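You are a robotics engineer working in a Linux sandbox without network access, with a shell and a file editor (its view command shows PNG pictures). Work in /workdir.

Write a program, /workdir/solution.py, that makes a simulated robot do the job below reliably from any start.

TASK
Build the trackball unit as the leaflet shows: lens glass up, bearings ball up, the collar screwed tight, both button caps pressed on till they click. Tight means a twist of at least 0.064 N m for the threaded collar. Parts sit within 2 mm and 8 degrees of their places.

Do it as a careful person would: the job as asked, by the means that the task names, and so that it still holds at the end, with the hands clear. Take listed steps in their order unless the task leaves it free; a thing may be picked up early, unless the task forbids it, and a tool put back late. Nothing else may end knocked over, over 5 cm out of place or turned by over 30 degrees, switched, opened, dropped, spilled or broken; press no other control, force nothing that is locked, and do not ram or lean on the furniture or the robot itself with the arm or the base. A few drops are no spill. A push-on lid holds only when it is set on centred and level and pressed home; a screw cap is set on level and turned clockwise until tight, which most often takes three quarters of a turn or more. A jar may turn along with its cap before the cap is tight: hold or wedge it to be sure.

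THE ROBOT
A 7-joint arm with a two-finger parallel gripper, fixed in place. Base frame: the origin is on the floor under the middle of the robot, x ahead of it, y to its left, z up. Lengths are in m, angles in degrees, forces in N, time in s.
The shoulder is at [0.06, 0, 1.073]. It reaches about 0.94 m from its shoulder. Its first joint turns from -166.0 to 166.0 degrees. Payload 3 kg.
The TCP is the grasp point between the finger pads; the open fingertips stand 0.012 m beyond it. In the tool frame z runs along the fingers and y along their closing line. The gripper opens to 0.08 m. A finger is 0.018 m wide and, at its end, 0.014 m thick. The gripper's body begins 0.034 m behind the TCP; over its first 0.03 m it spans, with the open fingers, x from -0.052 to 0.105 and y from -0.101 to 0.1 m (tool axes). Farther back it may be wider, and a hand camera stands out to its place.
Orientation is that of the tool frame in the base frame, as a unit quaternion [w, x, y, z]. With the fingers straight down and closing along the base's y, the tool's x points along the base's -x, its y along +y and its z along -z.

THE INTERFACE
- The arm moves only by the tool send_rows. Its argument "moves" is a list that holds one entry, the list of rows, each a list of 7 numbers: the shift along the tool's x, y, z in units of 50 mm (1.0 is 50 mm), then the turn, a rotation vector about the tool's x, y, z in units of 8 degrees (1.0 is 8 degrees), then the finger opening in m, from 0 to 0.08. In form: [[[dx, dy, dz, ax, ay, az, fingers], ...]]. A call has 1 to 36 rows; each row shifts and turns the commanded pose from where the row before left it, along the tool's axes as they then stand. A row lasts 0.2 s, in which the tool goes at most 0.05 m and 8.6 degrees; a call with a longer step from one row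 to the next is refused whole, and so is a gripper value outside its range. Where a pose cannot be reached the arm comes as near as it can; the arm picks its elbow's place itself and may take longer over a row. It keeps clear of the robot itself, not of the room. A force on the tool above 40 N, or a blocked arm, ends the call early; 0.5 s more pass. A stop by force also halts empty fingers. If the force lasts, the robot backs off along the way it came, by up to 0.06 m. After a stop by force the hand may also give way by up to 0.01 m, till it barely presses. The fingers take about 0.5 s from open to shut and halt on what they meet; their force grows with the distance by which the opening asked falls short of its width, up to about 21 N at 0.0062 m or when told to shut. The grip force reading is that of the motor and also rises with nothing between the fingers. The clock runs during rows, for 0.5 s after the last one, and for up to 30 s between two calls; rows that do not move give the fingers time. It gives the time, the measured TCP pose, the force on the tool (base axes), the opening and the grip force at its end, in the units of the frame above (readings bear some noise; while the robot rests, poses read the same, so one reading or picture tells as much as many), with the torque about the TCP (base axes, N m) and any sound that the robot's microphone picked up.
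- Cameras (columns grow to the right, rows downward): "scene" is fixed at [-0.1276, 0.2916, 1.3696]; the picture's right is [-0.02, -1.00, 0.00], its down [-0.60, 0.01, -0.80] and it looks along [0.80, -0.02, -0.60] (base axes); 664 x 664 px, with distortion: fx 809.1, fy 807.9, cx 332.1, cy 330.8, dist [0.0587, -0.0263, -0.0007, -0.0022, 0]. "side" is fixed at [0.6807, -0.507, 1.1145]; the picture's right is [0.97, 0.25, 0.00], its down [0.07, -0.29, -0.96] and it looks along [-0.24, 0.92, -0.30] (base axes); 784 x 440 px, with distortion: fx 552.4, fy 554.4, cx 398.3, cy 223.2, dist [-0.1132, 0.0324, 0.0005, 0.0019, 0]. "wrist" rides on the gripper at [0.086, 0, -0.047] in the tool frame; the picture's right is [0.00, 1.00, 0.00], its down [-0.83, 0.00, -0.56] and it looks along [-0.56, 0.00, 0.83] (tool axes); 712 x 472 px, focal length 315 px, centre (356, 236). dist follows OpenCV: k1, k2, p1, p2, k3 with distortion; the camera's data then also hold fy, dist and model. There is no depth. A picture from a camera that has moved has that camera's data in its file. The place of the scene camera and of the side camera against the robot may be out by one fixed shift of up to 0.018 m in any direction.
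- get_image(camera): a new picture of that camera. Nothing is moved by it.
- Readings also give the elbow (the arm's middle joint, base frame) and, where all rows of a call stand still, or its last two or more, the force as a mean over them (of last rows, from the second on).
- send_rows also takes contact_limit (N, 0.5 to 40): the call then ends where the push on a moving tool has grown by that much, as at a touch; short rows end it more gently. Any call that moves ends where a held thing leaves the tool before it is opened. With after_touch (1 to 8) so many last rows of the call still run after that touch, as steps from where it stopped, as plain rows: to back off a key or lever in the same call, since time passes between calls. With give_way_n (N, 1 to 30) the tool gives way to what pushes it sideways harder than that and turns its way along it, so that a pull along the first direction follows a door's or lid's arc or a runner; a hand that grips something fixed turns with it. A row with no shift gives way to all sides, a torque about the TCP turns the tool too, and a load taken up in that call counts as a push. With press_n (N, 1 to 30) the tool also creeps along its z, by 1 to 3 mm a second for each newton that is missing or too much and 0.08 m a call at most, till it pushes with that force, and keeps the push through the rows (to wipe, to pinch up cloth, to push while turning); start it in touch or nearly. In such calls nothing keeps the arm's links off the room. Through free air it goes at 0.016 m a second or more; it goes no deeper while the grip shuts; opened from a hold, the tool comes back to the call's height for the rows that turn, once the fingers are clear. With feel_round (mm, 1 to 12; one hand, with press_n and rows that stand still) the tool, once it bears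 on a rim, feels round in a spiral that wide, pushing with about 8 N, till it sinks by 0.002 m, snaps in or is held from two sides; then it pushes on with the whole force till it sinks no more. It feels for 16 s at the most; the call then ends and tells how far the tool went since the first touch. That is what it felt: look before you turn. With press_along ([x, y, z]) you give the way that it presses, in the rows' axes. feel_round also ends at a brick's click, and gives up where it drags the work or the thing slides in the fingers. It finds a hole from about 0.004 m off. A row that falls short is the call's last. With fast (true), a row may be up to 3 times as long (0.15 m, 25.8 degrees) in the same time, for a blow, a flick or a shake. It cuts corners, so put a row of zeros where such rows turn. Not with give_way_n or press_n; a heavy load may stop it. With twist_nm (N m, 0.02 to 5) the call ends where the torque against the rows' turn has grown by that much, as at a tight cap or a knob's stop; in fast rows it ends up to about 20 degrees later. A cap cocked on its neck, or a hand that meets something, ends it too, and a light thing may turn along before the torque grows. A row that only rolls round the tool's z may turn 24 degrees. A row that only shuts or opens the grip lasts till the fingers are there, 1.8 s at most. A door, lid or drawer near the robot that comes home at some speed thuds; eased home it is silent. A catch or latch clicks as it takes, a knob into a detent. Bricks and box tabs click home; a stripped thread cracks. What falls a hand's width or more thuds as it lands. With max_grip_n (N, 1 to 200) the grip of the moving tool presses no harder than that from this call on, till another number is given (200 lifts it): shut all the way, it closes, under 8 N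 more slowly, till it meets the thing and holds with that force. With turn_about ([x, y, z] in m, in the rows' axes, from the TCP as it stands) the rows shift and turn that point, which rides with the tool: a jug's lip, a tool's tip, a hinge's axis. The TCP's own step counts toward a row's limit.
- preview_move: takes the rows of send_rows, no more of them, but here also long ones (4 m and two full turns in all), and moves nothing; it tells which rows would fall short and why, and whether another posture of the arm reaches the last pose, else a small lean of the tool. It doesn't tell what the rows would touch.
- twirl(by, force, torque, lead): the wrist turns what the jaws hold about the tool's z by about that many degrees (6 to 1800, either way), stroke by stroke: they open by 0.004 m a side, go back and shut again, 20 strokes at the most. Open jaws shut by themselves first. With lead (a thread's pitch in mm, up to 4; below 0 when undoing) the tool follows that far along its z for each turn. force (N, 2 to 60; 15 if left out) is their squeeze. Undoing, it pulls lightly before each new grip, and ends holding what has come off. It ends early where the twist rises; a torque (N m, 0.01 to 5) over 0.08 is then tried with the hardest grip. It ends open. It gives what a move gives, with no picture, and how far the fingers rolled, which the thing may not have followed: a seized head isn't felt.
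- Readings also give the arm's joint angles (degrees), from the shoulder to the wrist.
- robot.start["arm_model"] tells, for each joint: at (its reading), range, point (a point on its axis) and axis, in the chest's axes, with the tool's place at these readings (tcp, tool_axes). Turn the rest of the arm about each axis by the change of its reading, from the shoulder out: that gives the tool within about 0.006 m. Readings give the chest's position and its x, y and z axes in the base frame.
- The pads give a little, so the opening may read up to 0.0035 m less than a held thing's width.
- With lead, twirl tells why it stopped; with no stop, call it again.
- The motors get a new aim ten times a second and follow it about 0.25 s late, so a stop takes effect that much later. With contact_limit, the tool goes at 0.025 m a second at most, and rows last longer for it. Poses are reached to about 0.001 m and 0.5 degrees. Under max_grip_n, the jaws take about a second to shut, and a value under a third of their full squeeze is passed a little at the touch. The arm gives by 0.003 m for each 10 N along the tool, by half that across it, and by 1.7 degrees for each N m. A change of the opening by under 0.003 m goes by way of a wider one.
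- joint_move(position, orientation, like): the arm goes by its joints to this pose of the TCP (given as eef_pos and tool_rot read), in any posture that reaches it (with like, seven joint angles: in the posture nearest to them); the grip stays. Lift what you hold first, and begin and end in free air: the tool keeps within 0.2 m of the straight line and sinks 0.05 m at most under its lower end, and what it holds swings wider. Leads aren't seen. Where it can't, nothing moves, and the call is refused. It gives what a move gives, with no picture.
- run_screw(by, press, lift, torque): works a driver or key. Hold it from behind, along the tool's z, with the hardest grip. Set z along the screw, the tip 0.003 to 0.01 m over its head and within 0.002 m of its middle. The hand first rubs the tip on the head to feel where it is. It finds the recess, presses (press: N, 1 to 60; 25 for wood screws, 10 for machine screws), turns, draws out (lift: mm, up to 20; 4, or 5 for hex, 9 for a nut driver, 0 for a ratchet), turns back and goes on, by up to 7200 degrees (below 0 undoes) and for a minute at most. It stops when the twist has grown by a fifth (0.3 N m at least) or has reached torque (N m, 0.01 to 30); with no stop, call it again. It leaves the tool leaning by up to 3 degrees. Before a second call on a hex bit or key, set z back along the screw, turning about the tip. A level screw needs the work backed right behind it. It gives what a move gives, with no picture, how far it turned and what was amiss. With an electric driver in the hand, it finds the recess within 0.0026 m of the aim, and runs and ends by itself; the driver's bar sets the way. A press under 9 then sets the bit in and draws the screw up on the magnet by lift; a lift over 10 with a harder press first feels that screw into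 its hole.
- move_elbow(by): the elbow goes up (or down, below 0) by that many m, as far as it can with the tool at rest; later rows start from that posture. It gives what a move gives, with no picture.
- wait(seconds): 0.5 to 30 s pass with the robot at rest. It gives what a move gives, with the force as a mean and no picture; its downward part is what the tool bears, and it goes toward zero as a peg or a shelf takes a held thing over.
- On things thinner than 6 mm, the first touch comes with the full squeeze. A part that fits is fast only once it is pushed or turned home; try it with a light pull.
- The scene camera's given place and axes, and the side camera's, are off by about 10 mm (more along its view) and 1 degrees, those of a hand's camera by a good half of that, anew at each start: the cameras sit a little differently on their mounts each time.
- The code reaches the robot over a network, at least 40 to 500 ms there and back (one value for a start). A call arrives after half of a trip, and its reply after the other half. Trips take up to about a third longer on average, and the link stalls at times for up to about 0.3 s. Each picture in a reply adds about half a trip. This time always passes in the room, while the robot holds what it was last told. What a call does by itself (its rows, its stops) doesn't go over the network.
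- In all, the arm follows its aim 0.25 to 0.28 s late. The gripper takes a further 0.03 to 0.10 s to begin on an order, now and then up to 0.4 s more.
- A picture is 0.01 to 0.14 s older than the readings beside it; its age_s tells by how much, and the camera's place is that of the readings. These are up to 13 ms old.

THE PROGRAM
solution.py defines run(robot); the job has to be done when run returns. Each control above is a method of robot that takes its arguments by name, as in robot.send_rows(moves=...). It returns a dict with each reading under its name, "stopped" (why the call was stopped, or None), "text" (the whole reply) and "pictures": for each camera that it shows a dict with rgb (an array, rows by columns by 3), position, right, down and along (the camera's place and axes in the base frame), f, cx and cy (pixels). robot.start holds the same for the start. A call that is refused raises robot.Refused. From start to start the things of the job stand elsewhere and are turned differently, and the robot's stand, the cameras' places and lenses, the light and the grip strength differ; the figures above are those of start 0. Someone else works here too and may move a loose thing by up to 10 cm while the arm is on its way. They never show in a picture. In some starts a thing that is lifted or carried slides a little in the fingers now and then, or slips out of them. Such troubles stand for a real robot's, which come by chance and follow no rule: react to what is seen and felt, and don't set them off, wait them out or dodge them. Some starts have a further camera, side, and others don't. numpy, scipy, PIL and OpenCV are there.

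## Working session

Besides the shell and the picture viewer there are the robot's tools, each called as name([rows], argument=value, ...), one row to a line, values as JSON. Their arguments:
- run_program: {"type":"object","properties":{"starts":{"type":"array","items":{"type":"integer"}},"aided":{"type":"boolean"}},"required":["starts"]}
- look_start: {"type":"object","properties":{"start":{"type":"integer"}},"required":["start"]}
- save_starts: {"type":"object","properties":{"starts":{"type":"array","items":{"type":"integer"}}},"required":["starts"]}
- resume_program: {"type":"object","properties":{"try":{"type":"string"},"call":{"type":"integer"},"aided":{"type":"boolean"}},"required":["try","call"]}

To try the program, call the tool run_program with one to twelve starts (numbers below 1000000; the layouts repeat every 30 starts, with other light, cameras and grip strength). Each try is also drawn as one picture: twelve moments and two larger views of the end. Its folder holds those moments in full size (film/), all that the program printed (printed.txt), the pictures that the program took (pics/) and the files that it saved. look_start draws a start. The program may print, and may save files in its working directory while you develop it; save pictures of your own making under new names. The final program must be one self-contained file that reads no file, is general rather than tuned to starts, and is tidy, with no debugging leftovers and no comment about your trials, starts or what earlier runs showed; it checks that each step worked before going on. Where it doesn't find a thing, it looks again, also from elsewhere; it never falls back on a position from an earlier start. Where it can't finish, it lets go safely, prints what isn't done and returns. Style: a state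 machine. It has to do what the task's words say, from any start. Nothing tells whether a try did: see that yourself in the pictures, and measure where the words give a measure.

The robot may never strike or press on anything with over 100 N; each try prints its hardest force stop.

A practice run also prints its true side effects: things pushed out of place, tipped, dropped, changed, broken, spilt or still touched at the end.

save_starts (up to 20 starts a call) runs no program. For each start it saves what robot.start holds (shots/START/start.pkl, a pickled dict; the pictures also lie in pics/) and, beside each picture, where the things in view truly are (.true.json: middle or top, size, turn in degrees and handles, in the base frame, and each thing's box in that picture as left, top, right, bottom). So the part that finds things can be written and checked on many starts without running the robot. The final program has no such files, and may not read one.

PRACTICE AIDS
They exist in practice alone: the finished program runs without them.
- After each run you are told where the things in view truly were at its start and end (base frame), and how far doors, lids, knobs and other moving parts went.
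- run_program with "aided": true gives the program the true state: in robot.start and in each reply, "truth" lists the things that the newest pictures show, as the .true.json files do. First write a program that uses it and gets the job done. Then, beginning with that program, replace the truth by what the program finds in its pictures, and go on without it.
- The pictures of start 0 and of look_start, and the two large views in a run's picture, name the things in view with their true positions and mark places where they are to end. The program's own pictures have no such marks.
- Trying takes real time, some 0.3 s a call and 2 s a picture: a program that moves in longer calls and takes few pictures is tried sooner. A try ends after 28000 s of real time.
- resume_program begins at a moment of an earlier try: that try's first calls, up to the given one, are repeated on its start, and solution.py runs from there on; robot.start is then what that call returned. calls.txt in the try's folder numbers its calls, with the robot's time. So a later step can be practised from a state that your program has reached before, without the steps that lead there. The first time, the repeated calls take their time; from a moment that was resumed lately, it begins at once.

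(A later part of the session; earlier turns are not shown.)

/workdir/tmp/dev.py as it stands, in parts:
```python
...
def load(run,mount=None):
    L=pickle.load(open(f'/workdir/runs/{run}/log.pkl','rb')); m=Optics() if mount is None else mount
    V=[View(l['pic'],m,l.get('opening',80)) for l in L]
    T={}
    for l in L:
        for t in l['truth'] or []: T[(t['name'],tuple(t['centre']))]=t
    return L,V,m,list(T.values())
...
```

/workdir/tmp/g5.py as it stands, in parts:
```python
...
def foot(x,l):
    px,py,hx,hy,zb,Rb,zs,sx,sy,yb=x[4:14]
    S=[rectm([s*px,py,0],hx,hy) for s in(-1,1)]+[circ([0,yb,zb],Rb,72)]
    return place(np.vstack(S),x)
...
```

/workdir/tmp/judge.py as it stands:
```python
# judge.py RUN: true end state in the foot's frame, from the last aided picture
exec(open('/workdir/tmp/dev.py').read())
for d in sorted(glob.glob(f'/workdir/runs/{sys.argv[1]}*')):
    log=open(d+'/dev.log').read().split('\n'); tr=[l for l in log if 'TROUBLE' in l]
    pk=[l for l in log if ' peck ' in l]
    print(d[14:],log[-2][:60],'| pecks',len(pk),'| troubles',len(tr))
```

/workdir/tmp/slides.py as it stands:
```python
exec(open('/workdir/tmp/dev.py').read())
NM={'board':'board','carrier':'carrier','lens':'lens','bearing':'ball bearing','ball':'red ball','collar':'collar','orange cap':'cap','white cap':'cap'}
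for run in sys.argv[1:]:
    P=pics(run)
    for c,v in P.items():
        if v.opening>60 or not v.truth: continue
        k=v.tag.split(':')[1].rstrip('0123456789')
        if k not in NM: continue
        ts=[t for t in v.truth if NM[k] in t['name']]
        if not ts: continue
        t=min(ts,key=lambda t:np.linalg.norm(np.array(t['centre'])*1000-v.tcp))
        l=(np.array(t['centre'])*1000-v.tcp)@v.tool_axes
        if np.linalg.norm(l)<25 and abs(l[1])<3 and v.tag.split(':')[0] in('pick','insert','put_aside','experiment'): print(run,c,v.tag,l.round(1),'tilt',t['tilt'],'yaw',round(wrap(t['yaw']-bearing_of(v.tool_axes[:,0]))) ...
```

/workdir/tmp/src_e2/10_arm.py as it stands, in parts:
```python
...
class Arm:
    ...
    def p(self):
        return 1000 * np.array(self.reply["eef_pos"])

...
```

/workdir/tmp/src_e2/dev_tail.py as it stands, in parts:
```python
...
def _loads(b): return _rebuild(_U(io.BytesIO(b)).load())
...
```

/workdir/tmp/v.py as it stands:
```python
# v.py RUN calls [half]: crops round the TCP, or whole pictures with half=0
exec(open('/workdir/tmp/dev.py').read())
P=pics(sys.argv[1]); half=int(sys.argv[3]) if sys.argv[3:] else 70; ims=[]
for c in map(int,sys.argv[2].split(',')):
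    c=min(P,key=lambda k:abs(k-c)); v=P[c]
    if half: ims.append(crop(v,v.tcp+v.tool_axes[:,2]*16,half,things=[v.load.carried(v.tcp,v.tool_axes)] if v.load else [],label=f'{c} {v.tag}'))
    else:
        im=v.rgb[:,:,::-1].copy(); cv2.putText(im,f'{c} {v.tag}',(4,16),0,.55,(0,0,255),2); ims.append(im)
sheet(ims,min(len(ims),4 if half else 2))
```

run_program(starts=[76,77,78,79,80,81,82,83,84,85,86,87], aided=true)

```text
start 76: the program ran to its end; ended at 649 s after 341 calls; force stops 0; side effects: none; picture: runs/023_start76/film.png
truly, at the start (base frame, m): weighted foot middle [0.568, 0.519, 0.757], turned -148.0 degrees; blue sensor board middle [0.351, 0.723, 0.755], turned -22.0 degrees; bearing carrier middle [0.823, 0.421, 0.747], turned -90.0 degrees; lens barrel middle [0.302, 0.594, 0.747], turned -153.0 degrees; ball bearing unit middle [0.446, 0.469, 0.748], turned 123.0 degrees; ball bearing unit middle [0.548, 0.361, 0.748], turned -137.0 degrees; ball bearing unit middle [0.464, 0.588, 0.748], turned -173.0 degrees; red ball middle [0.323, 0.816, 0.757], turned -114.0 degrees; threaded collar middle [0.578, 0.313, 0.766], turned -125.0 degrees; button cap middle [0.714, 0.311, 0.746], turned -164.0 degrees; button cap middle [0.386, 0.452, 0.746], turned 62.0 degrees
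truly, at the end (base frame, m): weighted foot middle [0.566, 0.514, 0.757], turned -150.0 degrees; blue sensor board middle [0.566, 0.515, 0.766], turned -149.0 degrees; bearing carrier middle [0.566, 0.515, 0.772], turned -149.0 degrees; lens barrel middle [0.566, 0.515, 0.775], turned -157.0 degrees; ball bearing unit middle [0.572, 0.527, 0.782], turned 126.0 degrees; ball bearing unit middle [0.573, 0.504, 0.782], turned -174.0 degrees; red ball middle [0.566, 0.515, 0.802], turned -111.0 degrees; threaded collar middle [0.566, 0.514, 0.782], turned -130.0 degrees; button cap middle [0.606, 0.538, 0.763], turned -148.0 degrees; button cap middle [0.525, 0.491, 0.763], turned 30.0 degrees; leaflet middle [0.647, 0.724, 0.873], turned -48.0 degrees; small parts tray middle [0.361, 0.675, 0.746], turned -42.0 degrees
The trackball unit is built.

start 77: the program ran to its end; ended at 2492 s after 1591 calls; force stops 0; side effects: none; picture: runs/023_start77/film.png
truly, at the start (base frame, m): weighted foot middle [0.621, 0.404, 0.757], turned 151.0 degrees; blue sensor board middle [0.358, 0.58, 0.755], turned -24.0 degrees; bearing carrier middle [0.473, 0.346, 0.747], turned -30.0 degrees; lens barrel middle [0.342, 0.412, 0.747], turned 104.0 degrees; ball bearing unit middle [0.44, 0.438, 0.748], turned -116.0 degrees; ball bearing unit middle [0.531, 0.385, 0.748], turned 67.0 degrees; ball bearing unit middle [0.524, 0.526, 0.748], turned -87.0 degrees; red ball middle [0.324, 0.505, 0.761], turned -33.0 degrees; threaded collar middle [0.739, 0.207, 0.766], turned -137.0 degrees; button cap middle [0.801, 0.301, 0.746], turned -99.0 degrees; button cap middle [0.75, 0.362, 0.746], turned -109.0 degrees; small parts tray middle [0.367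, 0.532, 0.746], turned -44.0 degrees
truly, at the end (base frame, m): weighted foot middle [0.622, 0.405, 0.757], turned 151.0 degrees; blue sensor board middle [0.589, 0.287, 0.742], turned 149.0 degrees; bearing carrier middle [0.586, 0.284, 0.751], turned 131.0 degrees; lens barrel middle [0.342, 0.412, 0.747], turned 104.0 degrees; ball bearing unit middle [0.44, 0.438, 0.748], turned -116.0 degrees; ball bearing unit middle [0.531, 0.385, 0.748], turned 67.0 degrees; ball bearing unit middle [0.524, 0.526, 0.748], turned -87.0 degrees; red ball middle [0.324, 0.505, 0.761], turned -33.0 degrees; threaded collar middle [0.739, 0.207, 0.766], turned -137.0 degrees; button cap middle [0.801, 0.301, 0.746], turned -99.0 degrees; button cap middle [0.75, 0.362, 0.746], turned -109.0 degrees; leaflet middle [0.745, 0.575, 0.873], turned -45.0 degrees; small parts tray middle [0.367, 0.532, 0.746], turned -44.0 degrees
insert: the carrier does not go in
insert: the carrier does not go in
insert: stopped in row 11: the held thing left the tool; the commanded pose is now the measured one
insert: the carrier does not go in
insert: the carrier does not go in
insert: the carrier does not go in
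insert: the carrier does not go in
insert: the carrier does not go in
insert: the carrier is askew in the fingers
insert: the carrier does not go in
insert: the carrier does not go in
insert: the carrier does not go in
insert: the carrier is askew in the fingers
put_aside: the spot is not free
Not fitted: carrier, lens, bearing, bearing, bearing, ball, collar, orange cap, white cap

start 78: the program ran to its end; ended at 1003 s after 478 calls; force stops 0; side effects: none; picture: runs/023_start78/film.png
truly, at the start (base frame, m): weighted foot middle [0.605, 0.473, 0.757], turned -110.0 degrees; blue sensor board middle [0.387, 0.699, 0.755], turned -25.0 degrees; bearing carrier middle [0.842, 0.372, 0.747], turned -13.0 degrees; lens barrel middle [0.594, 0.592, 0.747], turned 64.0 degrees; ball bearing unit middle [0.323, 0.514, 0.748], turned -110.0 degrees; ball bearing unit middle [0.37, 0.799, 0.748], turned 147.0 degrees; ball bearing unit middle [0.431, 0.461, 0.748], turned 44.0 degrees; red ball middle [0.285, 0.741, 0.757], turned 150.0 degrees; threaded collar middle [0.626, 0.312, 0.766], turned 137.0 degrees; button cap middle [0.51, 0.381, 0.746], turned 76.0 degrees; button cap middle [0.685, 0.267, 0.746], turned -155.0 degrees; small parts tray middle [0.396, 0.651, 0.746], turned -45.0 degrees
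truly, at the end (base frame, m): weighted foot middle [0.605, 0.472, 0.757], turned -111.0 degrees; blue sensor board middle [0.605, 0.473, 0.766], turned -111.0 degrees; bearing carrier middle [0.605, 0.473, 0.772], turned -111.0 degrees; lens barrel middle [0.606, 0.473, 0.775], turned 64.0 degrees; ball bearing unit middle [0.603, 0.486, 0.782], turned -110.0 degrees; ball bearing unit middle [0.595, 0.464, 0.782], turned 163.0 degrees; ball bearing unit middle [0.618, 0.468, 0.782], turned 42.0 degrees; red ball middle [0.605, 0.473, 0.801], turned 149.0 degrees; threaded collar middle [0.605, 0.472, 0.782], turned 145.0 degrees; button cap middle [0.622, 0.516, 0.763], turned 69.0 degrees; button cap middle [0.589, 0.428, 0.763], turned -111.0 degrees; leaflet middle [0.71, 0.681, 0.873], turned -45.0 degrees; small parts tray middle [0.395, 0.651, 0.746], turned -45.0 degrees
insert: stopped in row 10: the held thing left the tool; the commanded pose is now the measured one
pick: the bearing cannot be gripped where it is
The trackball unit is built.

start 79: the program ran to its end; ended at 685 s after 347 calls; force stops 0; side effects: none; picture: runs/023_start79/film.png
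truly, at the start (base frame, m): weighted foot middle [0.599, 0.374, 0.757], turned 122.0 degrees; blue sensor board middle [0.294, 0.625, 0.755], turned -17.0 degrees; bearing carrier middle [0.545, 0.22, 0.747], turned 175.0 degrees; lens barrel middle [0.443, 0.502, 0.747], turned -29.0 degrees; ball bearing unit middle [0.392, 0.398, 0.748], turned -15.0 degrees; ball bearing unit middle [0.21, 0.653, 0.748], turned 166.0 degrees; ball bearing unit middle [0.31, 0.384, 0.748], turned 115.0 degrees; red ball middle [0.51, 0.491, 0.757], turned 175.0 degrees; threaded collar middle [0.682, 0.213, 0.766], turned 25.0 degrees; button cap middle [0.495, 0.358, 0.746], turned 74.0 degrees; button cap middle [0.444, 0.432, 0.746], turned 13.0 degrees
truly, at the end (base frame, m): weighted foot middle [0.599, 0.373, 0.757], turned 122.0 degrees; blue sensor board middle [0.599, 0.373, 0.766], turned 122.0 degrees; bearing carrier middle [0.599, 0.373, 0.772], turned 122.0 degrees; lens barrel middle [0.599, 0.373, 0.775], turned -31.0 degrees; ball bearing unit middle [0.587, 0.366, 0.782], turned -13.0 degrees; ball bearing unit middle [0.598, 0.386, 0.782], turned 167.0 degrees; ball bearing unit middle [0.61, 0.367, 0.782], turned 118.0 degrees; red ball middle [0.599, 0.373, 0.802], turned 177.0 degrees; threaded collar middle [0.599, 0.373, 0.782], turned 27.0 degrees; button cap middle [0.623, 0.333, 0.763], turned 122.0 degrees; button cap middle [0.574, 0.413, 0.763], turned -58.0 degrees; leaflet middle [0.639, 0.611, 0.873], turned -45.0 degrees; small parts tray middle [0.31, 0.579, 0.746], turned -37.0 degrees
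The trackball unit is built.

start 80: the program ran to its end; ended at 700 s after 340 calls; force stops 0; side effects: none; picture: runs/023_start80/film.png
truly, at the start (base frame, m): weighted foot middle [0.661, 0.334, 0.757], turned 130.0 degrees; blue sensor board middle [0.402, 0.526, 0.755], turned -26.0 degrees; bearing carrier middle [0.814, 0.236, 0.747], turned 111.0 degrees; lens barrel middle [0.489, 0.365, 0.747], turned 55.0 degrees; ball bearing unit middle [0.597, 0.289, 0.748], turned -66.0 degrees; ball bearing unit middle [0.632, 0.244, 0.748], turned -106.0 degrees; ball bearing unit middle [0.568, 0.181, 0.748], turned -99.0 degrees; red ball middle [0.514, 0.319, 0.757], turned -83.0 degrees; threaded collar middle [0.693, 0.19, 0.766], turned -102.0 degrees; button cap middle [0.734, 0.391, 0.746], turned -98.0 degrees; button cap middle [0.798, 0.101, 0.746], turned -77.0 degrees; small parts tray middle [0.41, 0.478, 0.746], turned -46.0 degrees
truly, at the end (base frame, m): weighted foot middle [0.661, 0.335, 0.757], turned 129.0 degrees; blue sensor board middle [0.66, 0.335, 0.766], turned 129.0 degrees; bearing carrier middle [0.66, 0.335, 0.772], turned 129.0 degrees; lens barrel middle [0.66, 0.335, 0.775], turned 60.0 degrees; ball bearing unit middle [0.65, 0.326, 0.782], turned -42.0 degrees; ball bearing unit middle [0.673, 0.33, 0.782], turned -48.0 degrees; ball bearing unit middle [0.658, 0.348, 0.782], turned -130.0 degrees; red ball middle [0.66, 0.335, 0.802], turned -79.0 degrees; threaded collar middle [0.661, 0.335, 0.782], turned -98.0 degrees; button cap middle [0.69, 0.298, 0.763], turned -51.0 degrees; button cap middle [0.631, 0.371, 0.763], turned -51.0 degrees; leaflet middle [0.713, 0.605, 0.873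], turned -45.0 degrees; small parts tray middle [0.41, 0.478, 0.746], turned -46.0 degrees
The trackball unit is built.

start 81: the program ran to its end; ended at 604 s after 303 calls; force stops 0; side effects: none; picture: runs/023_start81/film.png
truly, at the start (base frame, m): weighted foot middle [0.543, 0.494, 0.757], turned 46.0 degrees; blue sensor board middle [0.406, 0.629, 0.755], turned -24.0 degrees; bearing carrier middle [0.542, 0.257, 0.747], turned 8.0 degrees; lens barrel middle [0.488, 0.415, 0.747], turned -25.0 degrees; ball bearing unit middle [0.321, 0.48, 0.748], turned -67.0 degrees; ball bearing unit middle [0.269, 0.691, 0.748], turned -47.0 degrees; ball bearing unit middle [0.31, 0.523, 0.748], turned 61.0 degrees; red ball middle [0.378, 0.418, 0.757], turned 36.0 degrees; threaded collar middle [0.445, 0.374, 0.766], turned -159.0 degrees; button cap middle [0.763, 0.174, 0.746], turned -126.0 degrees; button cap middle [0.638, 0.39, 0.746], turned -80.0 degrees; small parts tray middle [0.416, 0.582, 0.746], turned -44.0 degrees; leaflet middle [0.652, 0.652, 0.873], turned -44.0 degrees
truly, at the end (base frame, m): weighted foot middle [0.544, 0.494, 0.757], turned 42.0 degrees; blue sensor board middle [0.544, 0.494, 0.766], turned 42.0 degrees; bearing carrier middle [0.545, 0.494, 0.772], turned 42.0 degrees; lens barrel middle [0.545, 0.494, 0.775], turned -23.0 degrees; ball bearing unit middle [0.536, 0.504, 0.782], turned -81.0 degrees; ball bearing unit middle [0.558, 0.497, 0.782], turned -56.0 degrees; ball bearing unit middle [0.541, 0.481, 0.782], turned 55.0 degrees; red ball middle [0.545, 0.494, 0.801], turned 79.0 degrees; threaded collar middle [0.544, 0.494, 0.782], turned -164.0 degrees; button cap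 middle [0.509, 0.462, 0.763], turned -138.0 degrees; button cap middle [0.579, 0.526, 0.763], turned -138.0 degrees; small parts tray middle [0.416, 0.582, 0.746], turned -44.0 degrees; leaflet middle [0.652, 0.652, 0.873], turned -44.0 degrees
The trackball unit is built.

start 82: the program ran to its end; ended at 708 s after 346 calls; force stops 0; side effects: none; picture: runs/023_start82/film.png
truly, at the start (base frame, m): weighted foot middle [0.429, 0.411, 0.757], turned 149.0 degrees; blue sensor board middle [0.308, 0.617, 0.755], turned -23.0 degrees; bearing carrier middle [0.476, 0.262, 0.747], turned 43.0 degrees; lens barrel middle [0.196, 0.654, 0.747], turned 1.0 degrees; ball bearing unit middle [0.354, 0.707, 0.748], turned -15.0 degrees; ball bearing unit middle [0.278, 0.447, 0.748], turned 171.0 degrees; ball bearing unit middle [0.225, 0.632, 0.745], turned 29.0 degrees; red ball middle [0.396, 0.577, 0.761], turned -74.0 degrees; threaded collar middle [0.641, 0.091, 0.766], turned 179.0 degrees; button cap middle [0.735, 0.22, 0.746], turned 155.0 degrees; button cap middle [0.551, 0.294, 0.746], turned 25.0 degrees; small parts tray middle [0.318, 0.569, 0.746], turned -43.0 degrees; leaflet middle [0.62, 0.605, 0.873], turned -45.0 degrees
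truly, at the end (base frame, m): weighted foot middle [0.429, 0.411, 0.757], turned 148.0 degrees; blue sensor board middle [0.429, 0.41, 0.766], turned 148.0 degrees; bearing carrier middle [0.429, 0.41, 0.772], turned 148.0 degrees; red ball middle [0.429, 0.41, 0.802], turned -128.0 degrees; threaded collar middle [0.429, 0.411, 0.782], turned -179.0 degrees; button cap middle [0.469, 0.386, 0.763], turned 147.0 degrees; button cap middle [0.389, 0.436, 0.763], turned -33.0 degrees; leaflet middle [0.62, 0.605, 0.873], turned -45.0 degrees; small parts tray middle [0.318, 0.569, 0.746], turned -43.0 degrees
The trackball unit is built.

start 83: the program ran to its end; ended at 813 s after 437 calls; force stops 0; side effects: none; picture: runs/023_start83/film.png
truly, at the start (base frame, m): weighted foot middle [0.438, 0.431, 0.757], turned -75.0 degrees; blue sensor board middle [0.352, 0.663, 0.755], turned -25.0 degrees; bearing carrier middle [0.547, 0.376, 0.747], turned 143.0 degrees; lens barrel middle [0.306, 0.479, 0.747], turned -137.0 degrees; ball bearing unit middle [0.574, 0.519, 0.748], turned -73.0 degrees; ball bearing unit middle [0.218, 0.594, 0.748], turned 2.0 degrees; ball bearing unit middle [0.472, 0.318, 0.748], turned -1.0 degrees; red ball middle [0.654, 0.399, 0.757], turned 37.0 degrees; threaded collar middle [0.602, 0.3, 0.766], turned -118.0 degrees; button cap middle [0.528, 0.486, 0.746], turned 119.0 degrees; button cap middle [0.588, 0.209, 0.746], turned 137.0 degrees; small parts tray middle [0.361, 0.615, 0.746], turned -45.0 degrees
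truly, at the end (base frame, m): weighted foot middle [0.44, 0.431, 0.757], turned -84.0 degrees; blue sensor board middle [0.441, 0.431, 0.766], turned -83.0 degrees; bearing carrier middle [0.441, 0.431, 0.772], turned -83.0 degrees; lens barrel middle [0.441, 0.431, 0.775], turned -146.0 degrees; ball bearing unit middle [0.433, 0.441, 0.782], turned -80.0 degrees; ball bearing unit middle [0.435, 0.418, 0.782], turned -10.0 degrees; ball bearing unit middle [0.454, 0.433, 0.782], turned -50.0 degrees; red ball middle [0.441, 0.431, 0.801], turned 57.0 degrees; threaded collar middle [0.44, 0.431, 0.782], turned -132.0 degrees; button cap middle [0.435, 0.478, 0.763], turned 96.0 degrees; button cap middle [0.446, 0.385, 0.763], turned 96.0 degrees; small parts tray middle [0.361, 0.615, 0.746], turned -45.0 degrees; leaflet middle [0.681, 0.615, 0.873], turned -47.0 degrees
insert: the bearing is askew in the fingers
The trackball unit is built.

start 84: the program ran to its end; ended at 873 s after 356 calls; force stops 0; side effects: none; picture: runs/023_start84/film.png
truly, at the start (base frame, m): weighted foot middle [0.658, 0.432, 0.757], turned 111.0 degrees; blue sensor board middle [0.438, 0.705, 0.755], turned -30.0 degrees; bearing carrier middle [0.815, 0.374, 0.747], turned -170.0 degrees; lens barrel middle [0.385, 0.451, 0.747], turned -42.0 degrees; ball bearing unit middle [0.274, 0.686, 0.748], turned 116.0 degrees; ball bearing unit middle [0.474, 0.649, 0.752], turned -151.0 degrees; ball bearing unit middle [0.404, 0.514, 0.748], turned -120.0 degrees; red ball middle [0.424, 0.418, 0.757], turned 152.0 degrees; threaded collar middle [0.532, 0.517, 0.766], turned -61.0 degrees; button cap middle [0.689, 0.189, 0.746], turned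 108.0 degrees; button cap middle [0.661, 0.259, 0.746], turned 10.0 degrees
truly, at the end (base frame, m): weighted foot middle [0.658, 0.433, 0.757], turned 111.0 degrees; blue sensor board middle [0.659, 0.432, 0.766], turned 110.0 degrees; bearing carrier middle [0.659, 0.432, 0.772], turned 110.0 degrees; lens barrel middle [0.659, 0.432, 0.775], turned -45.0 degrees; ball bearing unit middle [0.646, 0.428, 0.782], turned -126.0 degrees; red ball middle [0.658, 0.433, 0.801], turned 148.0 degrees; threaded collar middle [0.658, 0.433, 0.782], turned -65.0 degrees; button cap middle [0.675, 0.389, 0.763], turned 111.0 degrees; button cap middle [0.641, 0.477, 0.763], turned -69.0 degrees; leaflet middle [0.71, 0.681, 0.873], turned -45.0 degrees; small parts tray middle [0.443, 0.656, 0.746], turned -50.0 degrees
The trackball unit is built.

start 85: the program ran to its end; ended at 1552 s after 657 calls; force stops 0; side effects: none; picture: runs/023_start85/film.png
truly, at the start (base frame, m): weighted foot middle [0.559, 0.382, 0.757], turned -50.0 degrees; blue sensor board middle [0.34, 0.529, 0.755], turned -34.0 degrees; bearing carrier middle [0.56, 0.228, 0.747], turned -74.0 degrees; lens barrel middle [0.48, 0.517, 0.747], turned 170.0 degrees; ball bearing unit middle [0.468, 0.263, 0.748], turned -179.0 degrees; ball bearing unit middle [0.484, 0.301, 0.748], turned 161.0 degrees; ball bearing unit middle [0.314, 0.632, 0.748], turned -45.0 degrees; red ball middle [0.397, 0.429, 0.761], turned 111.0 degrees; threaded collar middle [0.689, 0.303, 0.766], turned -62.0 degrees; button cap middle [0.395, 0.339, 0.746], turned -9.0 degrees; button cap middle [0.708, 0.101, 0.746], turned -144.0 degrees; small parts tray middle [0.341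, 0.48, 0.746], turned -54.0 degrees; leaflet middle [0.655, 0.567, 0.873], turned -45.0 degrees
truly, at the end (base frame, m): weighted foot middle [0.559, 0.382, 0.757], turned -50.0 degrees; blue sensor board middle [0.56, 0.382, 0.766], turned -50.0 degrees; bearing carrier middle [0.559, 0.382, 0.772], turned -50.0 degrees; lens barrel middle [0.559, 0.382, 0.775], turned 173.0 degrees; ball bearing unit middle [0.512, 0.234, 0.745], turned -175.0 degrees; ball bearing unit middle [0.566, 0.39, 0.784], turned 160.0 degrees; ball bearing unit middle [0.314, 0.632, 0.748], turned -45.0 degrees; red ball middle [0.397, 0.429, 0.761], turned 111.0 degrees; threaded collar middle [0.689, 0.303, 0.766], turned -62.0 degrees; button cap middle [0.395, 0.339, 0.746], turned -9.0 degrees; button cap middle [0.708, 0.101, 0.746], turned -144.0 degrees; small parts tray middle [0.341, 0.48, 0.746], turned -54.0 degrees; leaflet middle [0.655, 0.567, 0.873], turned -45.0 degrees
insert: the bearing is askew in the fingers
insert: stopped in row 4: the force on the tool changed by as much as was asked; the commanded pose now lies on the row's line, as far along as the tool got
insert: stopped in row 4: the force on the tool changed by as much as was asked; the commanded pose now lies on the row's line, as far along as the tool got
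insert: the bearing is askew in the fingers
insert: stopped in row 5: the force on the tool changed by as much as was asked; the commanded pose now lies on the row's line, as far along as the tool got
insert: stopped in row 5: the force on the tool changed by as much as was asked; the commanded pose now lies on the row's line, as far along as the tool got
insert: stopped in row 4: the force on the tool changed by as much as was asked; the commanded pose now lies on the row's line, as far along as the tool got
insert: stopped in row 4: the force on the tool changed by as much as was asked; the commanded pose now lies on the row's line, as far along as the tool got
put_aside: stopped in row 25: the held thing left the tool; the commanded pose is now the measured one
pick: the fingers did not get the bearing
pick: the bearing cannot be gripped where it is
pick: the bearing cannot be gripped where it is
pick: the fingers met something
pick: the fingers did not get the bearing
pick: stopped in row 10: the held thing left the tool; the commanded pose is now the measured one
Not fitted: bearing, bearing, bearing, ball, collar, orange cap, white cap

start 86: the program ran to its end; ended at 770 s after 359 calls; force stops 0; side effects: none; picture: runs/023_start86/film.png
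truly, at the start (base frame, m): weighted foot middle [0.528, 0.401, 0.757], turned -126.0 degrees; blue sensor board middle [0.387, 0.628, 0.755], turned -25.0 degrees; bearing carrier middle [0.668, 0.362, 0.747], turned 5.0 degrees; lens barrel middle [0.366, 0.742, 0.747], turned 149.0 degrees; ball bearing unit middle [0.239, 0.537, 0.748], turned -87.0 degrees; ball bearing unit middle [0.296, 0.498, 0.748], turned 41.0 degrees; ball bearing unit middle [0.641, 0.453, 0.748], turned 143.0 degrees; red ball middle [0.464, 0.466, 0.757], turned 135.0 degrees; threaded collar middle [0.808, 0.289, 0.766], turned 21.0 degrees; button cap middle [0.409, 0.389, 0.746], turned 137.0 degrees; button cap middle [0.668, 0.256, 0.746], turned -57.0 degrees; small parts tray middle [0.396, 0.58, 0.746], turned -45.0 degrees; leaflet middle [0.688, 0.597, 0.873], turned -45.0 degrees
truly, at the end (base frame, m): weighted foot middle [0.527, 0.401, 0.757], turned -126.0 degrees; blue sensor board middle [0.526, 0.401, 0.766], turned -126.0 degrees; bearing carrier middle [0.526, 0.401, 0.772], turned -126.0 degrees; lens barrel middle [0.526, 0.401, 0.775], turned 155.0 degrees; ball bearing unit middle [0.514, 0.395, 0.782], turned -82.0 degrees; ball bearing unit middle [0.528, 0.414, 0.782], turned 44.0 degrees; ball bearing unit middle [0.537, 0.393, 0.782], turned -134.0 degrees; red ball middle [0.526, 0.401, 0.801], turned 174.0 degrees; threaded collar middle [0.527, 0.401, 0.782], turned 14.0 degrees; button cap middle [0.554, 0.439, 0.763], turned -126.0 degrees; button cap middle [0.499, 0.363, 0.763], turned -126.0 degrees; leaflet middle [0.688, 0.597, 0.873], turned -45.0 degrees; small parts tray middle [0.396, 0.58, 0.746], turned -45.0 degrees
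The trackball unit is built.

start 87: the program ran to its end; ended at 686 s after 377 calls; force stops 0; side effects: none; picture: runs/023_start87/film.png
truly, at the start (base frame, m): weighted foot middle [0.332, 0.517, 0.757], turned -50.0 degrees; blue sensor board middle [0.211, 0.734, 0.755], turned -25.0 degrees; bearing carrier middle [0.649, 0.495, 0.747], turned 145.0 degrees; lens barrel middle [0.398, 0.43, 0.747], turned -78.0 degrees; ball bearing unit middle [0.158, 0.785, 0.748], turned -177.0 degrees; ball bearing unit middle [0.263, 0.486, 0.748], turned 65.0 degrees; ball bearing unit middle [0.128, 0.556, 0.748], turned 20.0 degrees; red ball middle [0.183, 0.545, 0.757], turned -165.0 degrees; threaded collar middle [0.495, 0.445, 0.766], turned -134.0 degrees; button cap middle [0.445, 0.359, 0.746], turned -132.0 degrees; button cap middle [0.536, 0.332, 0.746], turned -29.0 degrees; leaflet middle [0.48, 0.698, 0.873], turned -44.0 degrees; small parts tray middle [0.219, 0.686, 0.746], turned -45.0 degrees
truly, at the end (base frame, m): weighted foot middle [0.332, 0.517, 0.757], turned -51.0 degrees; blue sensor board middle [0.331, 0.516, 0.766], turned -51.0 degrees; bearing carrier middle [0.332, 0.517, 0.772], turned -51.0 degrees; lens barrel middle [0.332, 0.516, 0.775], turned -24.0 degrees; ball bearing unit middle [0.334, 0.504, 0.782], turned 172.0 degrees; ball bearing unit middle [0.342, 0.525, 0.782], turned 68.0 degrees; ball bearing unit middle [0.319, 0.521, 0.782], turned 14.0 degrees; red ball middle [0.332, 0.517, 0.802], turned -167.0 degrees; threaded collar middle [0.332, 0.517, 0.782], turned -135.0 degrees; button cap middle [0.302, 0.553, 0.763], turned -51.0 degrees; button cap middle [0.361, 0.48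, 0.763], turned -51.0 degrees; leaflet middle [0.48, 0.698, 0.873], turned -44.0 degrees; small parts tray middle [0.219, 0.686, 0.746], turned -45.0 degrees
The trackball unit is built.
```

```bash
cd /workdir && python3 tmp/judge.py 023; head -90 runs/023_start77/dev.log | grep -v "   down" | cut -c1-170
```

```text
023_start76 341 finish:end10 END real=854 | pecks 8 | troubles 0
023_start77 1591 give_up:carrier1 END real=2980 | pecks 267 | troubles 14
023_start78 478 finish:end10 END real=1077 | pecks 13 | troubles 2
023_start79 347 finish:end10 END real=857 | pecks 15 | troubles 0
023_start80 340 finish:end10 END real=880 | pecks 14 | troubles 0
023_start81 303 finish:end10 END real=755 | pecks 9 | troubles 0
023_start82 346 finish:end10 END real=846 | pecks 14 | troubles 0
023_start83 437 finish:end10 END real=986 | pecks 23 | troubles 1
023_start84 356 finish:end10 END real=997 | pecks 12 | troubles 0
023_start85 657 give_up:bearing3 END real=1382 | pecks 5 | troubles 15
023_start86 359 finish:end10 END real=899 | pecks 12 | troubles 0
023_start87 377 finish:end10 END real=869 | pecks 16 | troubles 0
0 find_work:board0 >> t=0.0 real=0 cpu=0
1 survey:board0 >> t=1.3 real=1 cpu=0
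17 survey:board0 found 0.72 0.93 0.36
17 calibrate:board0 >> t=30.7 real=66 cpu=16
25 calibrate:board0  refit foot d [0.07, 0.0, 0.4] -0.01 s 0.88
25 calibrate:board0  refit foot d [0.07, -0.0, 0.39] -0.01 s 0.80
25 calibrate:board0 feet 0.88 0.80
25 place_foot:board0 >> t=62.4 real=107 cpu=20
25 find_part:board0 >> t=62.4 real=107 cpu=20
30 find_part:board0 target [(np.float64(0.9352168136194513), np.float64(0.0))]
30 pick:board0 >> t=79.1 real=123 cpu=22
35 pick:board0  refit board d [0.5, -0.15, 0.0] -0.00 s 0.84
38 pick:board0  take [-0.49, 0.0, 9.9] [0.0, 0.0] 59.99 s 0.84 w 43.20
38 insert:board0 >> t=97.2 real=140 cpu=22
41 insert:board0  load 0.82 0.89 [1.36, 0.04, -1.01] 0.42
41 insert:board0  check_load [0.76, 0.05, 7.93] [0.34, 0.0] 60.26 s 0.89 w 43.20
41 insert:board0  refit foot d [0.0, 0.26, 0.0] -0.03 s 0.85
44 insert:board0 peck False [-1.63, 0.28, -0.99] [0.86, -0.46, -4.22]
49 insert:board0 peck False [-1.22, 0.17, 0.01] [-1.22, -0.39, -4.84]
58 insert:board0 peck True [0.71, -0.4, 6.92] [6.13, -2.07, -3.16]
58 release:board0 >> t=129.0 real=179 cpu=23
61 release:board0 foot [-0.06, 0.24, 0.0] -0.03 0.80
61 release:board0  refit board d [0.04, -0.09, -0.31] 0.15 s 0.90
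61 release:board0  refit board d [-0.22, 0.05, -1.44] -1.00 s 0.53
61 release:board0  refit board d [0.05, -0.06, -0.86] 0.60 s 0.10
61 release:board0  refit board d [0.01, -0.06, -0.62] 1.57 s 0.13
61 release:board0 seen [-0.08, 0.06, -0.31] 0.31 0.15 0.90
61 next_step:board0 >> t=132.1 real=184 cpu=23
61 find_part:carrier1 >> t=132.1 real=184 cpu=23
65 find_part:carrier1 target [(np.float64(0.8521845481443935), np.float64(0.0))]
65 pick:carrier1 >> t=140.0 real=193 cpu=25
69 pick:carrier1  refit carrier d [0.12, -0.24, 0.0] -0.02 s 0.82
72 pick:carrier1  take [-0.71, 0.05, 16.6] [0.23, -0.41] 60.10 s 0.82 w 44.00
72 insert:carrier1 >> t=153.1 real=203 cpu=25
75 insert:carrier1  load 0.69 0.89 [1.68, 0.16, -1.03] 0.33
75 insert:carrier1  check_load [1.56, 0.25, 13.99] [0.29, -0.41] 60.10 s 0.89 w 44.00
75 insert:carrier1  refit foot d [0.23, -0.08, 0.0] 0.07 s 0.83
78 insert:carrier1 peck False [-0.22, -0.34, -1.83] [3.13, 0.21, -6.06]
82 insert:carrier1 peck False [0.03, -0.19, -1.22] [3.36, -0.25, -5.53]
86 insert:carrier1 peck False [0.24, 0.05, -1.02] [3.15, -0.11, -5.56]
90 insert:carrier1 peck False [-0.15, -0.07, -1.53] [2.7, -0.37, -5.45]
94 insert:carrier1 peck False [-1.71, 0.4, -2.13] [1.1, 0.79, -6.92]
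98 insert:carrier1 peck False [-1.81, -0.01, -2.03] [0.12, -0.5, -6.15]
101 insert:carrier1  load 0.87 0.88 [0.2, 0.04, -0.11] 2.93
101 insert:carrier1  check_load [1.86, 0.27, 14.0] [-2.09, -0.41] 60.10 s 0.87 w 44.00
101 insert:carrier1  refit foot d [0.09, -0.13, 0.0] 0.08 s 0.83
104 insert:carrier1 peck False [-0.82, 0.18, -2.02] [0.48, 0.94, -6.78]
109 insert:carrier1 peck False [-0.14, 0.09, -0.74] [2.79, -0.52, -5.27]
116 insert:carrier1 peck False [1.19, -0.19, 5.82] [0.96, 0.92, -0.14]
121 insert:carrier1 peck False [0.14, 0.02, -0.45] [3.53, 0.1, -7.43]
125 insert:carrier1 peck False [-0.36, -0.15, -0.93] [2.65, -0.08, -5.7]
133 insert:carrier1 peck False [1.14, -0.11, 5.62] [0.94, 0.56, -0.23]
136 insert:carrier1  load 0.85 0.90 [0.46, 0.04, -0.26] 4.46
```

```bash
cd /workdir && grep -v -E "   down|refit" runs/023_start77/dev.log | sed -n 38,110p | cut -c1-150; sed -n 112,118p runs/023_start77/calls.log | cut -c1-260;  python3 tmp/slides.py 023_start77 2>&1 | head -20; python3 tmp/v.py 023_start77 61,75,136,200 110
```

```text
116 insert:carrier1 peck False [1.19, -0.19, 5.82] [0.96, 0.92, -0.14]
121 insert:carrier1 peck False [0.14, 0.02, -0.45] [3.53, 0.1, -7.43]
125 insert:carrier1 peck False [-0.36, -0.15, -0.93] [2.65, -0.08, -5.7]
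133 insert:carrier1 peck False [1.14, -0.11, 5.62] [0.94, 0.56, -0.23]
136 insert:carrier1  load 0.85 0.90 [0.46, 0.04, -0.26] 4.46
136 insert:carrier1  check_load [2.82, 0.32, 13.72] [-6.45, -0.41] 60.18 s 0.90 w 44.00
138 insert:carrier1 peck False [-1.59, -0.09, -1.79] [-0.07, -0.56, -4.65]
142 insert:carrier1 peck False [-1.55, 0.63, -1.79] [1.16, -0.46, -7.03]
146 insert:carrier1 peck False [-1.17, 0.17, -1.94] [0.19, 0.73, -6.47]
150 insert:carrier1 peck False [-1.29, 0.2, -1.72] [0.63, 0.7, -6.89]
153 insert:carrier1 peck False [-1.2, 0.61, -1.93] [-0.1, 0.74, -4.81]
156 insert:carrier1 peck False [-0.99, 0.27, -1.86] [0.64, -0.06, -4.84]
159 insert:carrier1  load 0.77 0.77 [0.11, 0.03, -0.06] 1.37
159 insert:carrier1  check_load [2.91, 0.33, 13.7] [-7.44, -0.4] 60.18 s 0.77 w 44.00
162 insert:carrier1 peck False [-1.52, 0.45, -1.76] [0.92, -0.57, -7.28]
165 insert:carrier1 peck False [-0.66, 0.38, -1.78] [0.08, -1.25, -5.0]
169 insert:carrier1 peck False [-1.98, 0.65, -1.7] [0.42, 0.63, -6.78]
172 insert:carrier1 peck False [-0.91, 0.45, -1.54] [0.14, -0.9, -4.97]
175 insert:carrier1 peck False [-1.57, 0.32, -1.86] [0.78, -0.16, -4.84]
178 insert:carrier1 peck False [-1.85, 0.25, -1.62] [-1.29, -1.26, -4.85]
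180 insert:carrier1 TROUBLE the carrier does not go in
180 recover:carrier1 >> t=293.7 real=438 cpu=28
181 put_aside:carrier1 >> t=294.6 real=440 cpu=28
183 put_aside:carrier1  load 0.77 0.79 [0.44, 0.05, -0.26] 1.85
183 put_aside:carrier1  check_load [3.25, 0.33, 13.53] [-8.58, -0.38] 60.08 s 0.77 w 44.00
187 examine_foot:carrier1 >> t=306.8 real=458 cpu=28
193 examine_foot:carrier1 foot [0.15, 0.02, 0.0] 0.02 0.85
193 place_foot:carrier1 >> t=319.0 real=473 cpu=31
193 find_part:carrier1 >> t=319.0 real=473 cpu=31
198 find_part:carrier1 target [(np.float64(0.8381218755952211), np.float64(0.0))]
198 pick:carrier1 >> t=334.3 real=486 cpu=33
205 pick:carrier1  take [0.41, 0.03, 15.7] [-0.42, -0.22] 60.05 s 0.96 w 43.80
205 insert:carrier1 >> t=347.9 real=497 cpu=33
208 insert:carrier1  load 0.70 0.85 [1.11, 0.15, -0.68] 0.52
208 insert:carrier1  check_load [2.31, 0.23, 13.36] [-0.39, -0.22] 60.12 s 0.85 w 43.80
211 insert:carrier1 peck False [-1.09, 0.06, -2.42] [2.1, -0.23, -6.8]
215 insert:carrier1 peck False [-1.13, -0.08, -2.32] [1.02, 0.87, -6.53]
219 insert:carrier1 peck False [-0.7, -0.4, -2.52] [1.04, -1.46, -5.49]
223 insert:carrier1 peck False [-0.39, 0.25, -2.52] [1.18, 0.69, -6.49]
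226 insert:carrier1 peck False [-0.48, 0.19, -2.52] [0.62, 0.47, -4.27]
230 insert:carrier1 peck False [0.76, -0.12, -1.23] [4.57, -1.01, -6.07]
233 insert:carrier1  load 0.89 0.89 [0.12, 0.03, -0.07] 1.54
233 insert:carrier1  check_load [2.44, 0.25, 13.37] [-1.63, -0.22] 60.05 s 0.89 w 43.80
236 insert:carrier1 peck False [-0.42, 0.01, -2.26] [0.08, 0.72, -5.27]
240 insert:carrier1 peck False [0.08, -0.4, -1.78] [2.29, -0.28, -5.18]
244 insert:carrier1 peck False [0.45, -0.42, -1.29] [2.94, -0.42, -5.67]
248 insert:carrier1 peck False [-0.79, 0.26, -2.25] [0.91, 0.18, -5.65]
252 insert:carrier1 peck False [1.02, 0.02, -0.7] [4.01, -2.21, -4.54]
256 insert:carrier1 peck False [-1.17, -0.08, -2.24] [1.02, 0.07, -5.21]
259 insert:carrier1  load 0.86 0.87 [0.11, 0.02, -0.06] 1.66
259 insert:carrier1  check_load [2.65, 0.27, 13.34] [-2.83, -0.22] 60.12 s 0.86 w 43.80
262 insert:carrier1 peck False [0.23, -0.05, -1.76] [0.91, -0.88, -6.11]
266 insert:carrier1 peck False [-0.8, -0.3, -1.91] [1.51, -1.24, -6.92]
270 insert:carrier1 peck False [-1.02, 0.62, -2.3] [0.76, -0.33, -5.44]
274 insert:carrier1 peck False [-0.16, -0.53, -1.14] [2.5, 0.06, -6.2]
277 insert:carrier1 peck False [-1.22, 0.38, -2.19] [0.3, 0.35, -4.53]
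281 insert:carrier1 peck False [0.37, -0.22, -0.87] [4.39, -0.38, -6.51]
284 insert:carrier1  load 0.82 0.82 [0.13, 0.01, -0.06] 1.69
284 insert:carrier1  check_load [2.85, 0.28, 13.3] [-3.91, -0.22] 60.12 s 0.82 w 43.80
287 insert:carrier1 peck False [-0.32, -0.45, -1.92] [2.44, -0.6, -6.92]
291 insert:carrier1 peck False [0.47, 0.1, -0.97] [4.08, -1.11, -4.91]
295 insert:carrier1 peck False [-1.36, 0.11, -2.15] [0.91, -0.08, -5.97]
299 insert:carrier1 peck False [0.28, -0.36, -0.96] [4.62, -1.15, -6.61]
303 insert:carrier1 peck False [0.13, -0.1, -0.95] [3.71, -1.71, -4.97]
307 insert:carrier1 peck False [0.68, -0.02, -0.69] [3.94, -1.69, -4.94]
309 insert:carrier1 TROUBLE the carrier does not go in
309 recover:carrier1 >> t=479.4 real=708 cpu=36
310 put_aside:carrier1 >> t=480.2 real=710 cpu=36
312 put_aside:carrier1  load 0.82 0.85 [0.59, 0.06, -0.35] 2.85
312 put_aside:carrier1  check_load [3.74, 0.35, 12.9] [-6.68, -0.22] 60.17 s 0.85 w 43.70
316 examine_foot:carrier1 >> t=492.4 real=727 cpu=36
322 examine_foot:carrier1 foot [0.27, -0.05, 0.0] 0.08 0.84
322 place_foot:carrier1 >> t=504.5 real=742 cpu=39
134 insert:carrier1 1 {} 238.0 [621.5, 405.2, 792.1] [-0.7, 0.4, -0.4] [0.01, 0.0, 0.0] 0.044 20.0 []
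135 insert:carrier1 3 {} 239.3 [621.4, 404.4, 795.1] [-0.1, 0.3, 0.2] [0.0, -0.02, -0.02] 0.044 20.5 ['mean force: [-0.47, -0.02, -0.57]']
137 insert:carrier1 3 {} 241.3 [622.0, 405.7, 793.3] [-0.6, 0.0, -0.3] [-0.01, -0.01, -0.03] 0.044 20.0 ['mean force: [-0.03, 0.0, 0.3]']
138 insert:carrier1 4 {} 242.8 [623.2, 405.6, 791.1] [0.3, 0.0, 4.3] [-0.02, 0.04, -0.02] 0.044 20.3 ['mean force: [-0.11, -0.71, 4.63]']
139 insert:carrier1 1 {} 243.7 [621.8, 405.1, 793.3] [-0.4, 0.3, -1.1] [0.0, -0.02, 0.02] 0.044 20.5 []
140 insert:carrier1 3 {} 244.9 [621.8, 405.1, 793.3] [-0.1, 0.0, -0.6] [-0.01, -0.02, -0.03] 0.044 20.5 ['mean force: [0.08, 0.0, -0.47]']
141 insert:carrier1 4 {} 246.4 [622.4, 405.9, 791.2] [-0.4, -0.9, 3.6] [-0.05, 0.02, -0.03] 0.044 20.3 ['mean force: [-0.65, -0.51, 3.47]']
023_start77 35 pick:board0 [ 1.5  0.6 19.5] tilt 0 yaw -60 w 56.0
023_start77 41 insert:board0 [0.8 0.  5.8] tilt 0 yaw -60 w 43.2
023_start77 75 insert:carrier1 [ 1.5 -0.   6.7] tilt 0 yaw -60 w 44.0
023_start77 101 insert:carrier1 [0.9 0.4 6.5] tilt 3 yaw -60 w 44.0
023_start77 136 insert:carrier1 [ 1.  -0.   6.8] tilt 4 yaw -61 w 44.0
023_start77 159 insert:carrier1 [1.9 0.  6.9] tilt 1 yaw -61 w 44.0
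023_start77 183 put_aside:carrier1 [ 1.1 -0.   7.2] tilt 2 yaw -61 w 44.0
023_start77 208 insert:carrier1 [1.7 0.  6.9] tilt 0 yaw -60 w 43.8
023_start77 233 insert:carrier1 [ 1.2 -0.3  6.9] tilt 2 yaw -60 w 43.8
023_start77 259 insert:carrier1 [ 1.9 -0.4  6.1] tilt 2 yaw -60 w 43.8
023_start77 284 insert:carrier1 [ 1.4 -0.6  6.3] tilt 2 yaw -60 w 43.8
023_start77 312 put_aside:carrier1 [1.5 0.1 6.6] tilt 3 yaw -60 w 43.7
023_start77 358 insert:carrier1 [1.4 0.2 6.9] tilt 0 yaw -59 w 43.8
023_start77 389 insert:carrier1 [ 1.  -0.1  6.4] tilt 2 yaw -60 w 43.8
023_start77 415 insert:carrier1 [ 1.2 -0.4  6.6] tilt 1 yaw -60 w 43.8
023_start77 441 insert:carrier1 [1.9 0.3 6.4] tilt 1 yaw -60 w 43.8
023_start77 470 put_aside:carrier1 [ 1.8 -0.1  6.1] tilt 1 yaw -60 w 43.8
023_start77 495 insert:carrier1 [ 1.9 -0.2  6.2] tilt 0 yaw -60 w 43.6
023_start77 521 insert:carrier1 [ 2. -0.  7.] tilt 1 yaw -60 w 43.6
023_start77 547 insert:carrier1 [ 2.  -0.2  6.9] tilt 0 yaw -60 w 43.6
```

View /workdir/tmp/a.png

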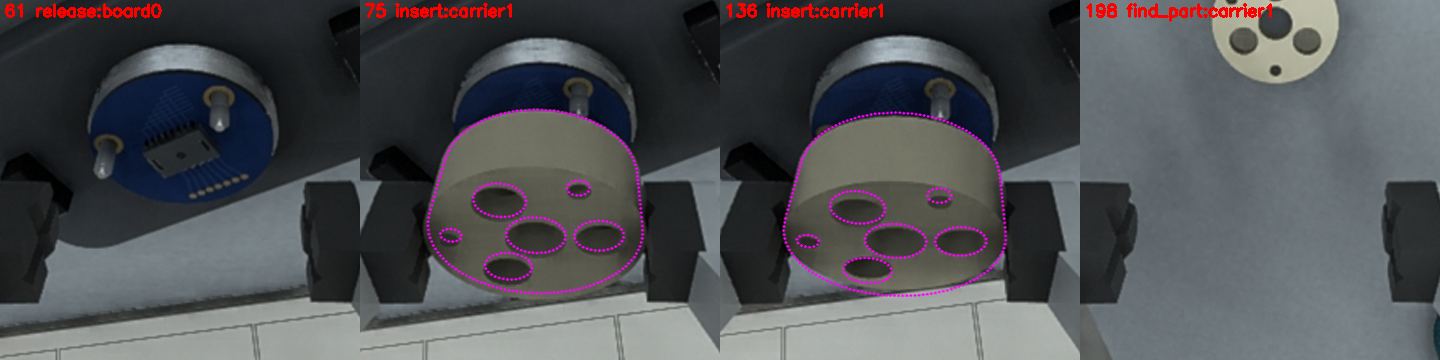

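```bash
cd /workdir && cat > tmp/t19.py <<'E'
exec(open('/workdir/tmp/dev.py').read())
for d in sorted(glob.glob(f'/workdir/runs/{sys.argv[1]}*')):
    if not glob.glob(d+'/log.pkl'): continue
    L=pickle.load(open(d+'/log.pkl','rb'))['pics']
    l=[l for l in L if l['tag'].startswith('find_part')][0]; w,_=_loads(l['known']); l0=[l for l in L if l['tag'].startswith('calibrate')][0]; w0,_=_loads(l0['known'])
    T=[t for k in L[:14] for t in k['truth'] or [] if 'foot' in t['name']]
    e=w.foot.p[:2]-np.array(T[-1]['centre'][:2])*1000 if T else None
    print(d[14:],f'table {w.table:.1f}','foot err',e,'mount',l['mount'],'before',l0['mount'],f'tray {w0.tray.score:.2f}',len(w0.loose))
E
python3 tmp/t19.py 02
```

```text
020_start62 table 740.0 foot err [-0.15  0.03] mount [-1.88  1.88  5.6  -0.24  0.48  0.15] before [-1.34  1.88  5.48 -0.23  0.39  0.15] tray 0.52 10
020_start65 table 740.1 foot err [-0.02 -0.66] mount [-3.06 -5.26  6.65  0.33 -0.05 -0.32] before [-2.84 -5.17  7.04  0.33 -0.06 -0.29] tray 0.47 10
020_start71 table 740.2 foot err [-0.6   0.18] mount [ 2.5   0.78 -0.83 -0.48 -1.1   0.21] before [ 2.76  1.18 -0.8  -0.44 -1.11  0.23] tray 0.48 10
021_start61 table 740.7 foot err [-14.41   0.5 ] mount [ 2.15  2.01  6.99 -0.23  0.56 -0.17] before [ 1.82  1.62  7.48 -0.27  0.61 -0.21] tray 0.61 10
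021_start63 table 740.0 foot err [ 0.46 -0.13] mount [  0.32  -0.7  -11.19   0.07  -0.16   0.04] before [  0.42  -1.15 -11.27  -0.    -0.17   0.04] tray 0.43 10
021_start64 table 740.1 foot err [-0.11 -0.27] mount [ 3.07  2.39  3.51  0.27 -0.14  0.09] before [ 3.38  2.34  3.41  0.24 -0.17  0.15] tray 0.44 10
021_start66 table 740.2 foot err [-0.36 -0.22] mount [-5.65 -2.35 -1.54  0.25 -0.12 -0.39] before [-5.62 -1.83 -1.99  0.29 -0.13 -0.41] tray 0.56 10
021_start67 table 740.5 foot err [-0.37 -0.08] mount [ 5.6   0.23 -6.06 -0.59  0.34 -0.11] before [ 5.86  0.57 -6.2  -0.51  0.31 -0.09] tray 0.56 10
021_start68 table 740.2 foot err [-0.16  0.44] mount [-1.92 -0.66 -1.59  0.17  0.72  0.32] before [-1.45 -0.78 -1.41  0.14  0.67  0.41] tray 0.43 10
021_start69 table 740.4 foot err [ 0.   -0.51] mount [-3.94  0.65 11.96 -1.   -0.03  0.45] before [-3.59  1.08 12.06 -0.92 -0.08  0.46] tray 0.49 10
021_start70 table 740.1 foot err [ 0.36 -0.54] mount [-2.83 -6.68  4.05 -0.65 -0.15 -0.15] before [-2.57 -6.56  3.39 -0.68 -0.17 -0.11] tray 0.46 10
021_start72 table 740.4 foot err [0.14 0.02] mount [ 5.48 -1.81  9.76  0.14 -0.66  0.07] before [ 5.54 -1.64  9.2   0.16 -0.66  0.07] tray 0.52 10
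021_start73 table 740.8 foot err [0.29 0.36] mount [-4.27  0.07 -1.6   0.08  0.03 -0.15] before [-4.06  0.28 -0.79  0.15  0.01 -0.15] tray 0.45 10
021_start74 table 740.2 foot err [0.26 0.26] mount [-0.78 -1.12 -3.2   0.03 -0.56  0.22] before [-0.6  -0.85 -3.49  0.05 -0.57  0.24] tray 0.41 10
021_start75 table 740.4 foot err [-0.48  0.01] mount [ 0.53  0.88 -4.66 -0.19  0.73  0.05] before [ 1.01  0.94 -4.69 -0.19  0.66  0.07] tray 0.50 10
023_start76 table 740.3 foot err [-0.56  0.36] mount [-5.3   3.58 -2.16 -0.37 -0.02 -0.35] before [-5.34  3.98 -2.72 -0.32 -0.   -0.37] tray 0.40 10
023_start77 table 740.2 foot err [-0.48  0.2 ] mount [  9.5   -0.54 -16.89   0.4    0.47  -0.04] before [  9.4   -0.33 -16.87   0.44   0.5   -0.05] tray 0.36 10
023_start78 table 740.5 foot err [ 0.52 -0.28] mount [-4.14 -1.84 -6.09  0.07 -0.17  0.11] before [-3.74 -1.81 -5.81  0.09 -0.21  0.13] tray 0.44 10
023_start79 table 740.3 foot err [-0.14 -0.18] mount [-0.96  3.64  2.54  0.41 -0.08  0.49] before [-0.7   3.65  2.7   0.4  -0.11  0.52] tray 0.37 10
023_start80 table 739.8 foot err [-0.18  0.09] mount [ 0.31 -0.18  3.35 -0.04  0.36  0.87] before [ 0.51 -0.31  3.17 -0.06  0.33  0.87] tray 0.54 10
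023_start81 table 740.2 foot err [0.27 0.62] mount [ 2.75  4.14 -1.62 -0.31  0.27 -0.3 ] before [ 2.68  4.17 -2.53 -0.34  0.29 -0.33] tray 0.47 10
023_start82 table 740.2 foot err [0.17 0.17] mount [ 1.45  1.17  1.33  0.13  0.29 -0.05] before [ 1.45  1.26  1.28  0.11  0.31 -0.04] tray 0.40 10
023_start83 table 739.9 foot err [0.38 0.05] mount [ 0.81 -2.44 -4.37  0.05 -0.17 -0.75] before [ 1.15 -2.15 -4.83  0.05 -0.21 -0.76] tray 0.52 10
023_start84 table 739.6 foot err [0.4  0.03] mount [ 1.99 -4.55  0.05 -0.45 -0.02  0.09] before [ 2.51 -3.97 -0.6  -0.34 -0.08  0.14] tray 0.40 10
023_start85 table 740.0 foot err [ 0.43 -0.06] mount [ 8.97  4.8  -7.74 -0.2  -0.21  0.08] before [ 9.24  5.19 -7.75 -0.13 -0.24  0.08] tray 0.42 10
023_start86 table 740.3 foot err [-0.72 -0.12] mount [10.57 -1.39  3.82  0.12  0.03  0.35] before [10.74 -1.38  4.13  0.12  0.01  0.35] tray 0.45 10
023_start87 table 739.6 foot err [-0.14  0.04] mount [ 0.39 -0.83  7.31  0.13  0.44  0.77] before [ 0.71 -0.37  6.3   0.12  0.38  0.76] tray 0.52 10
```

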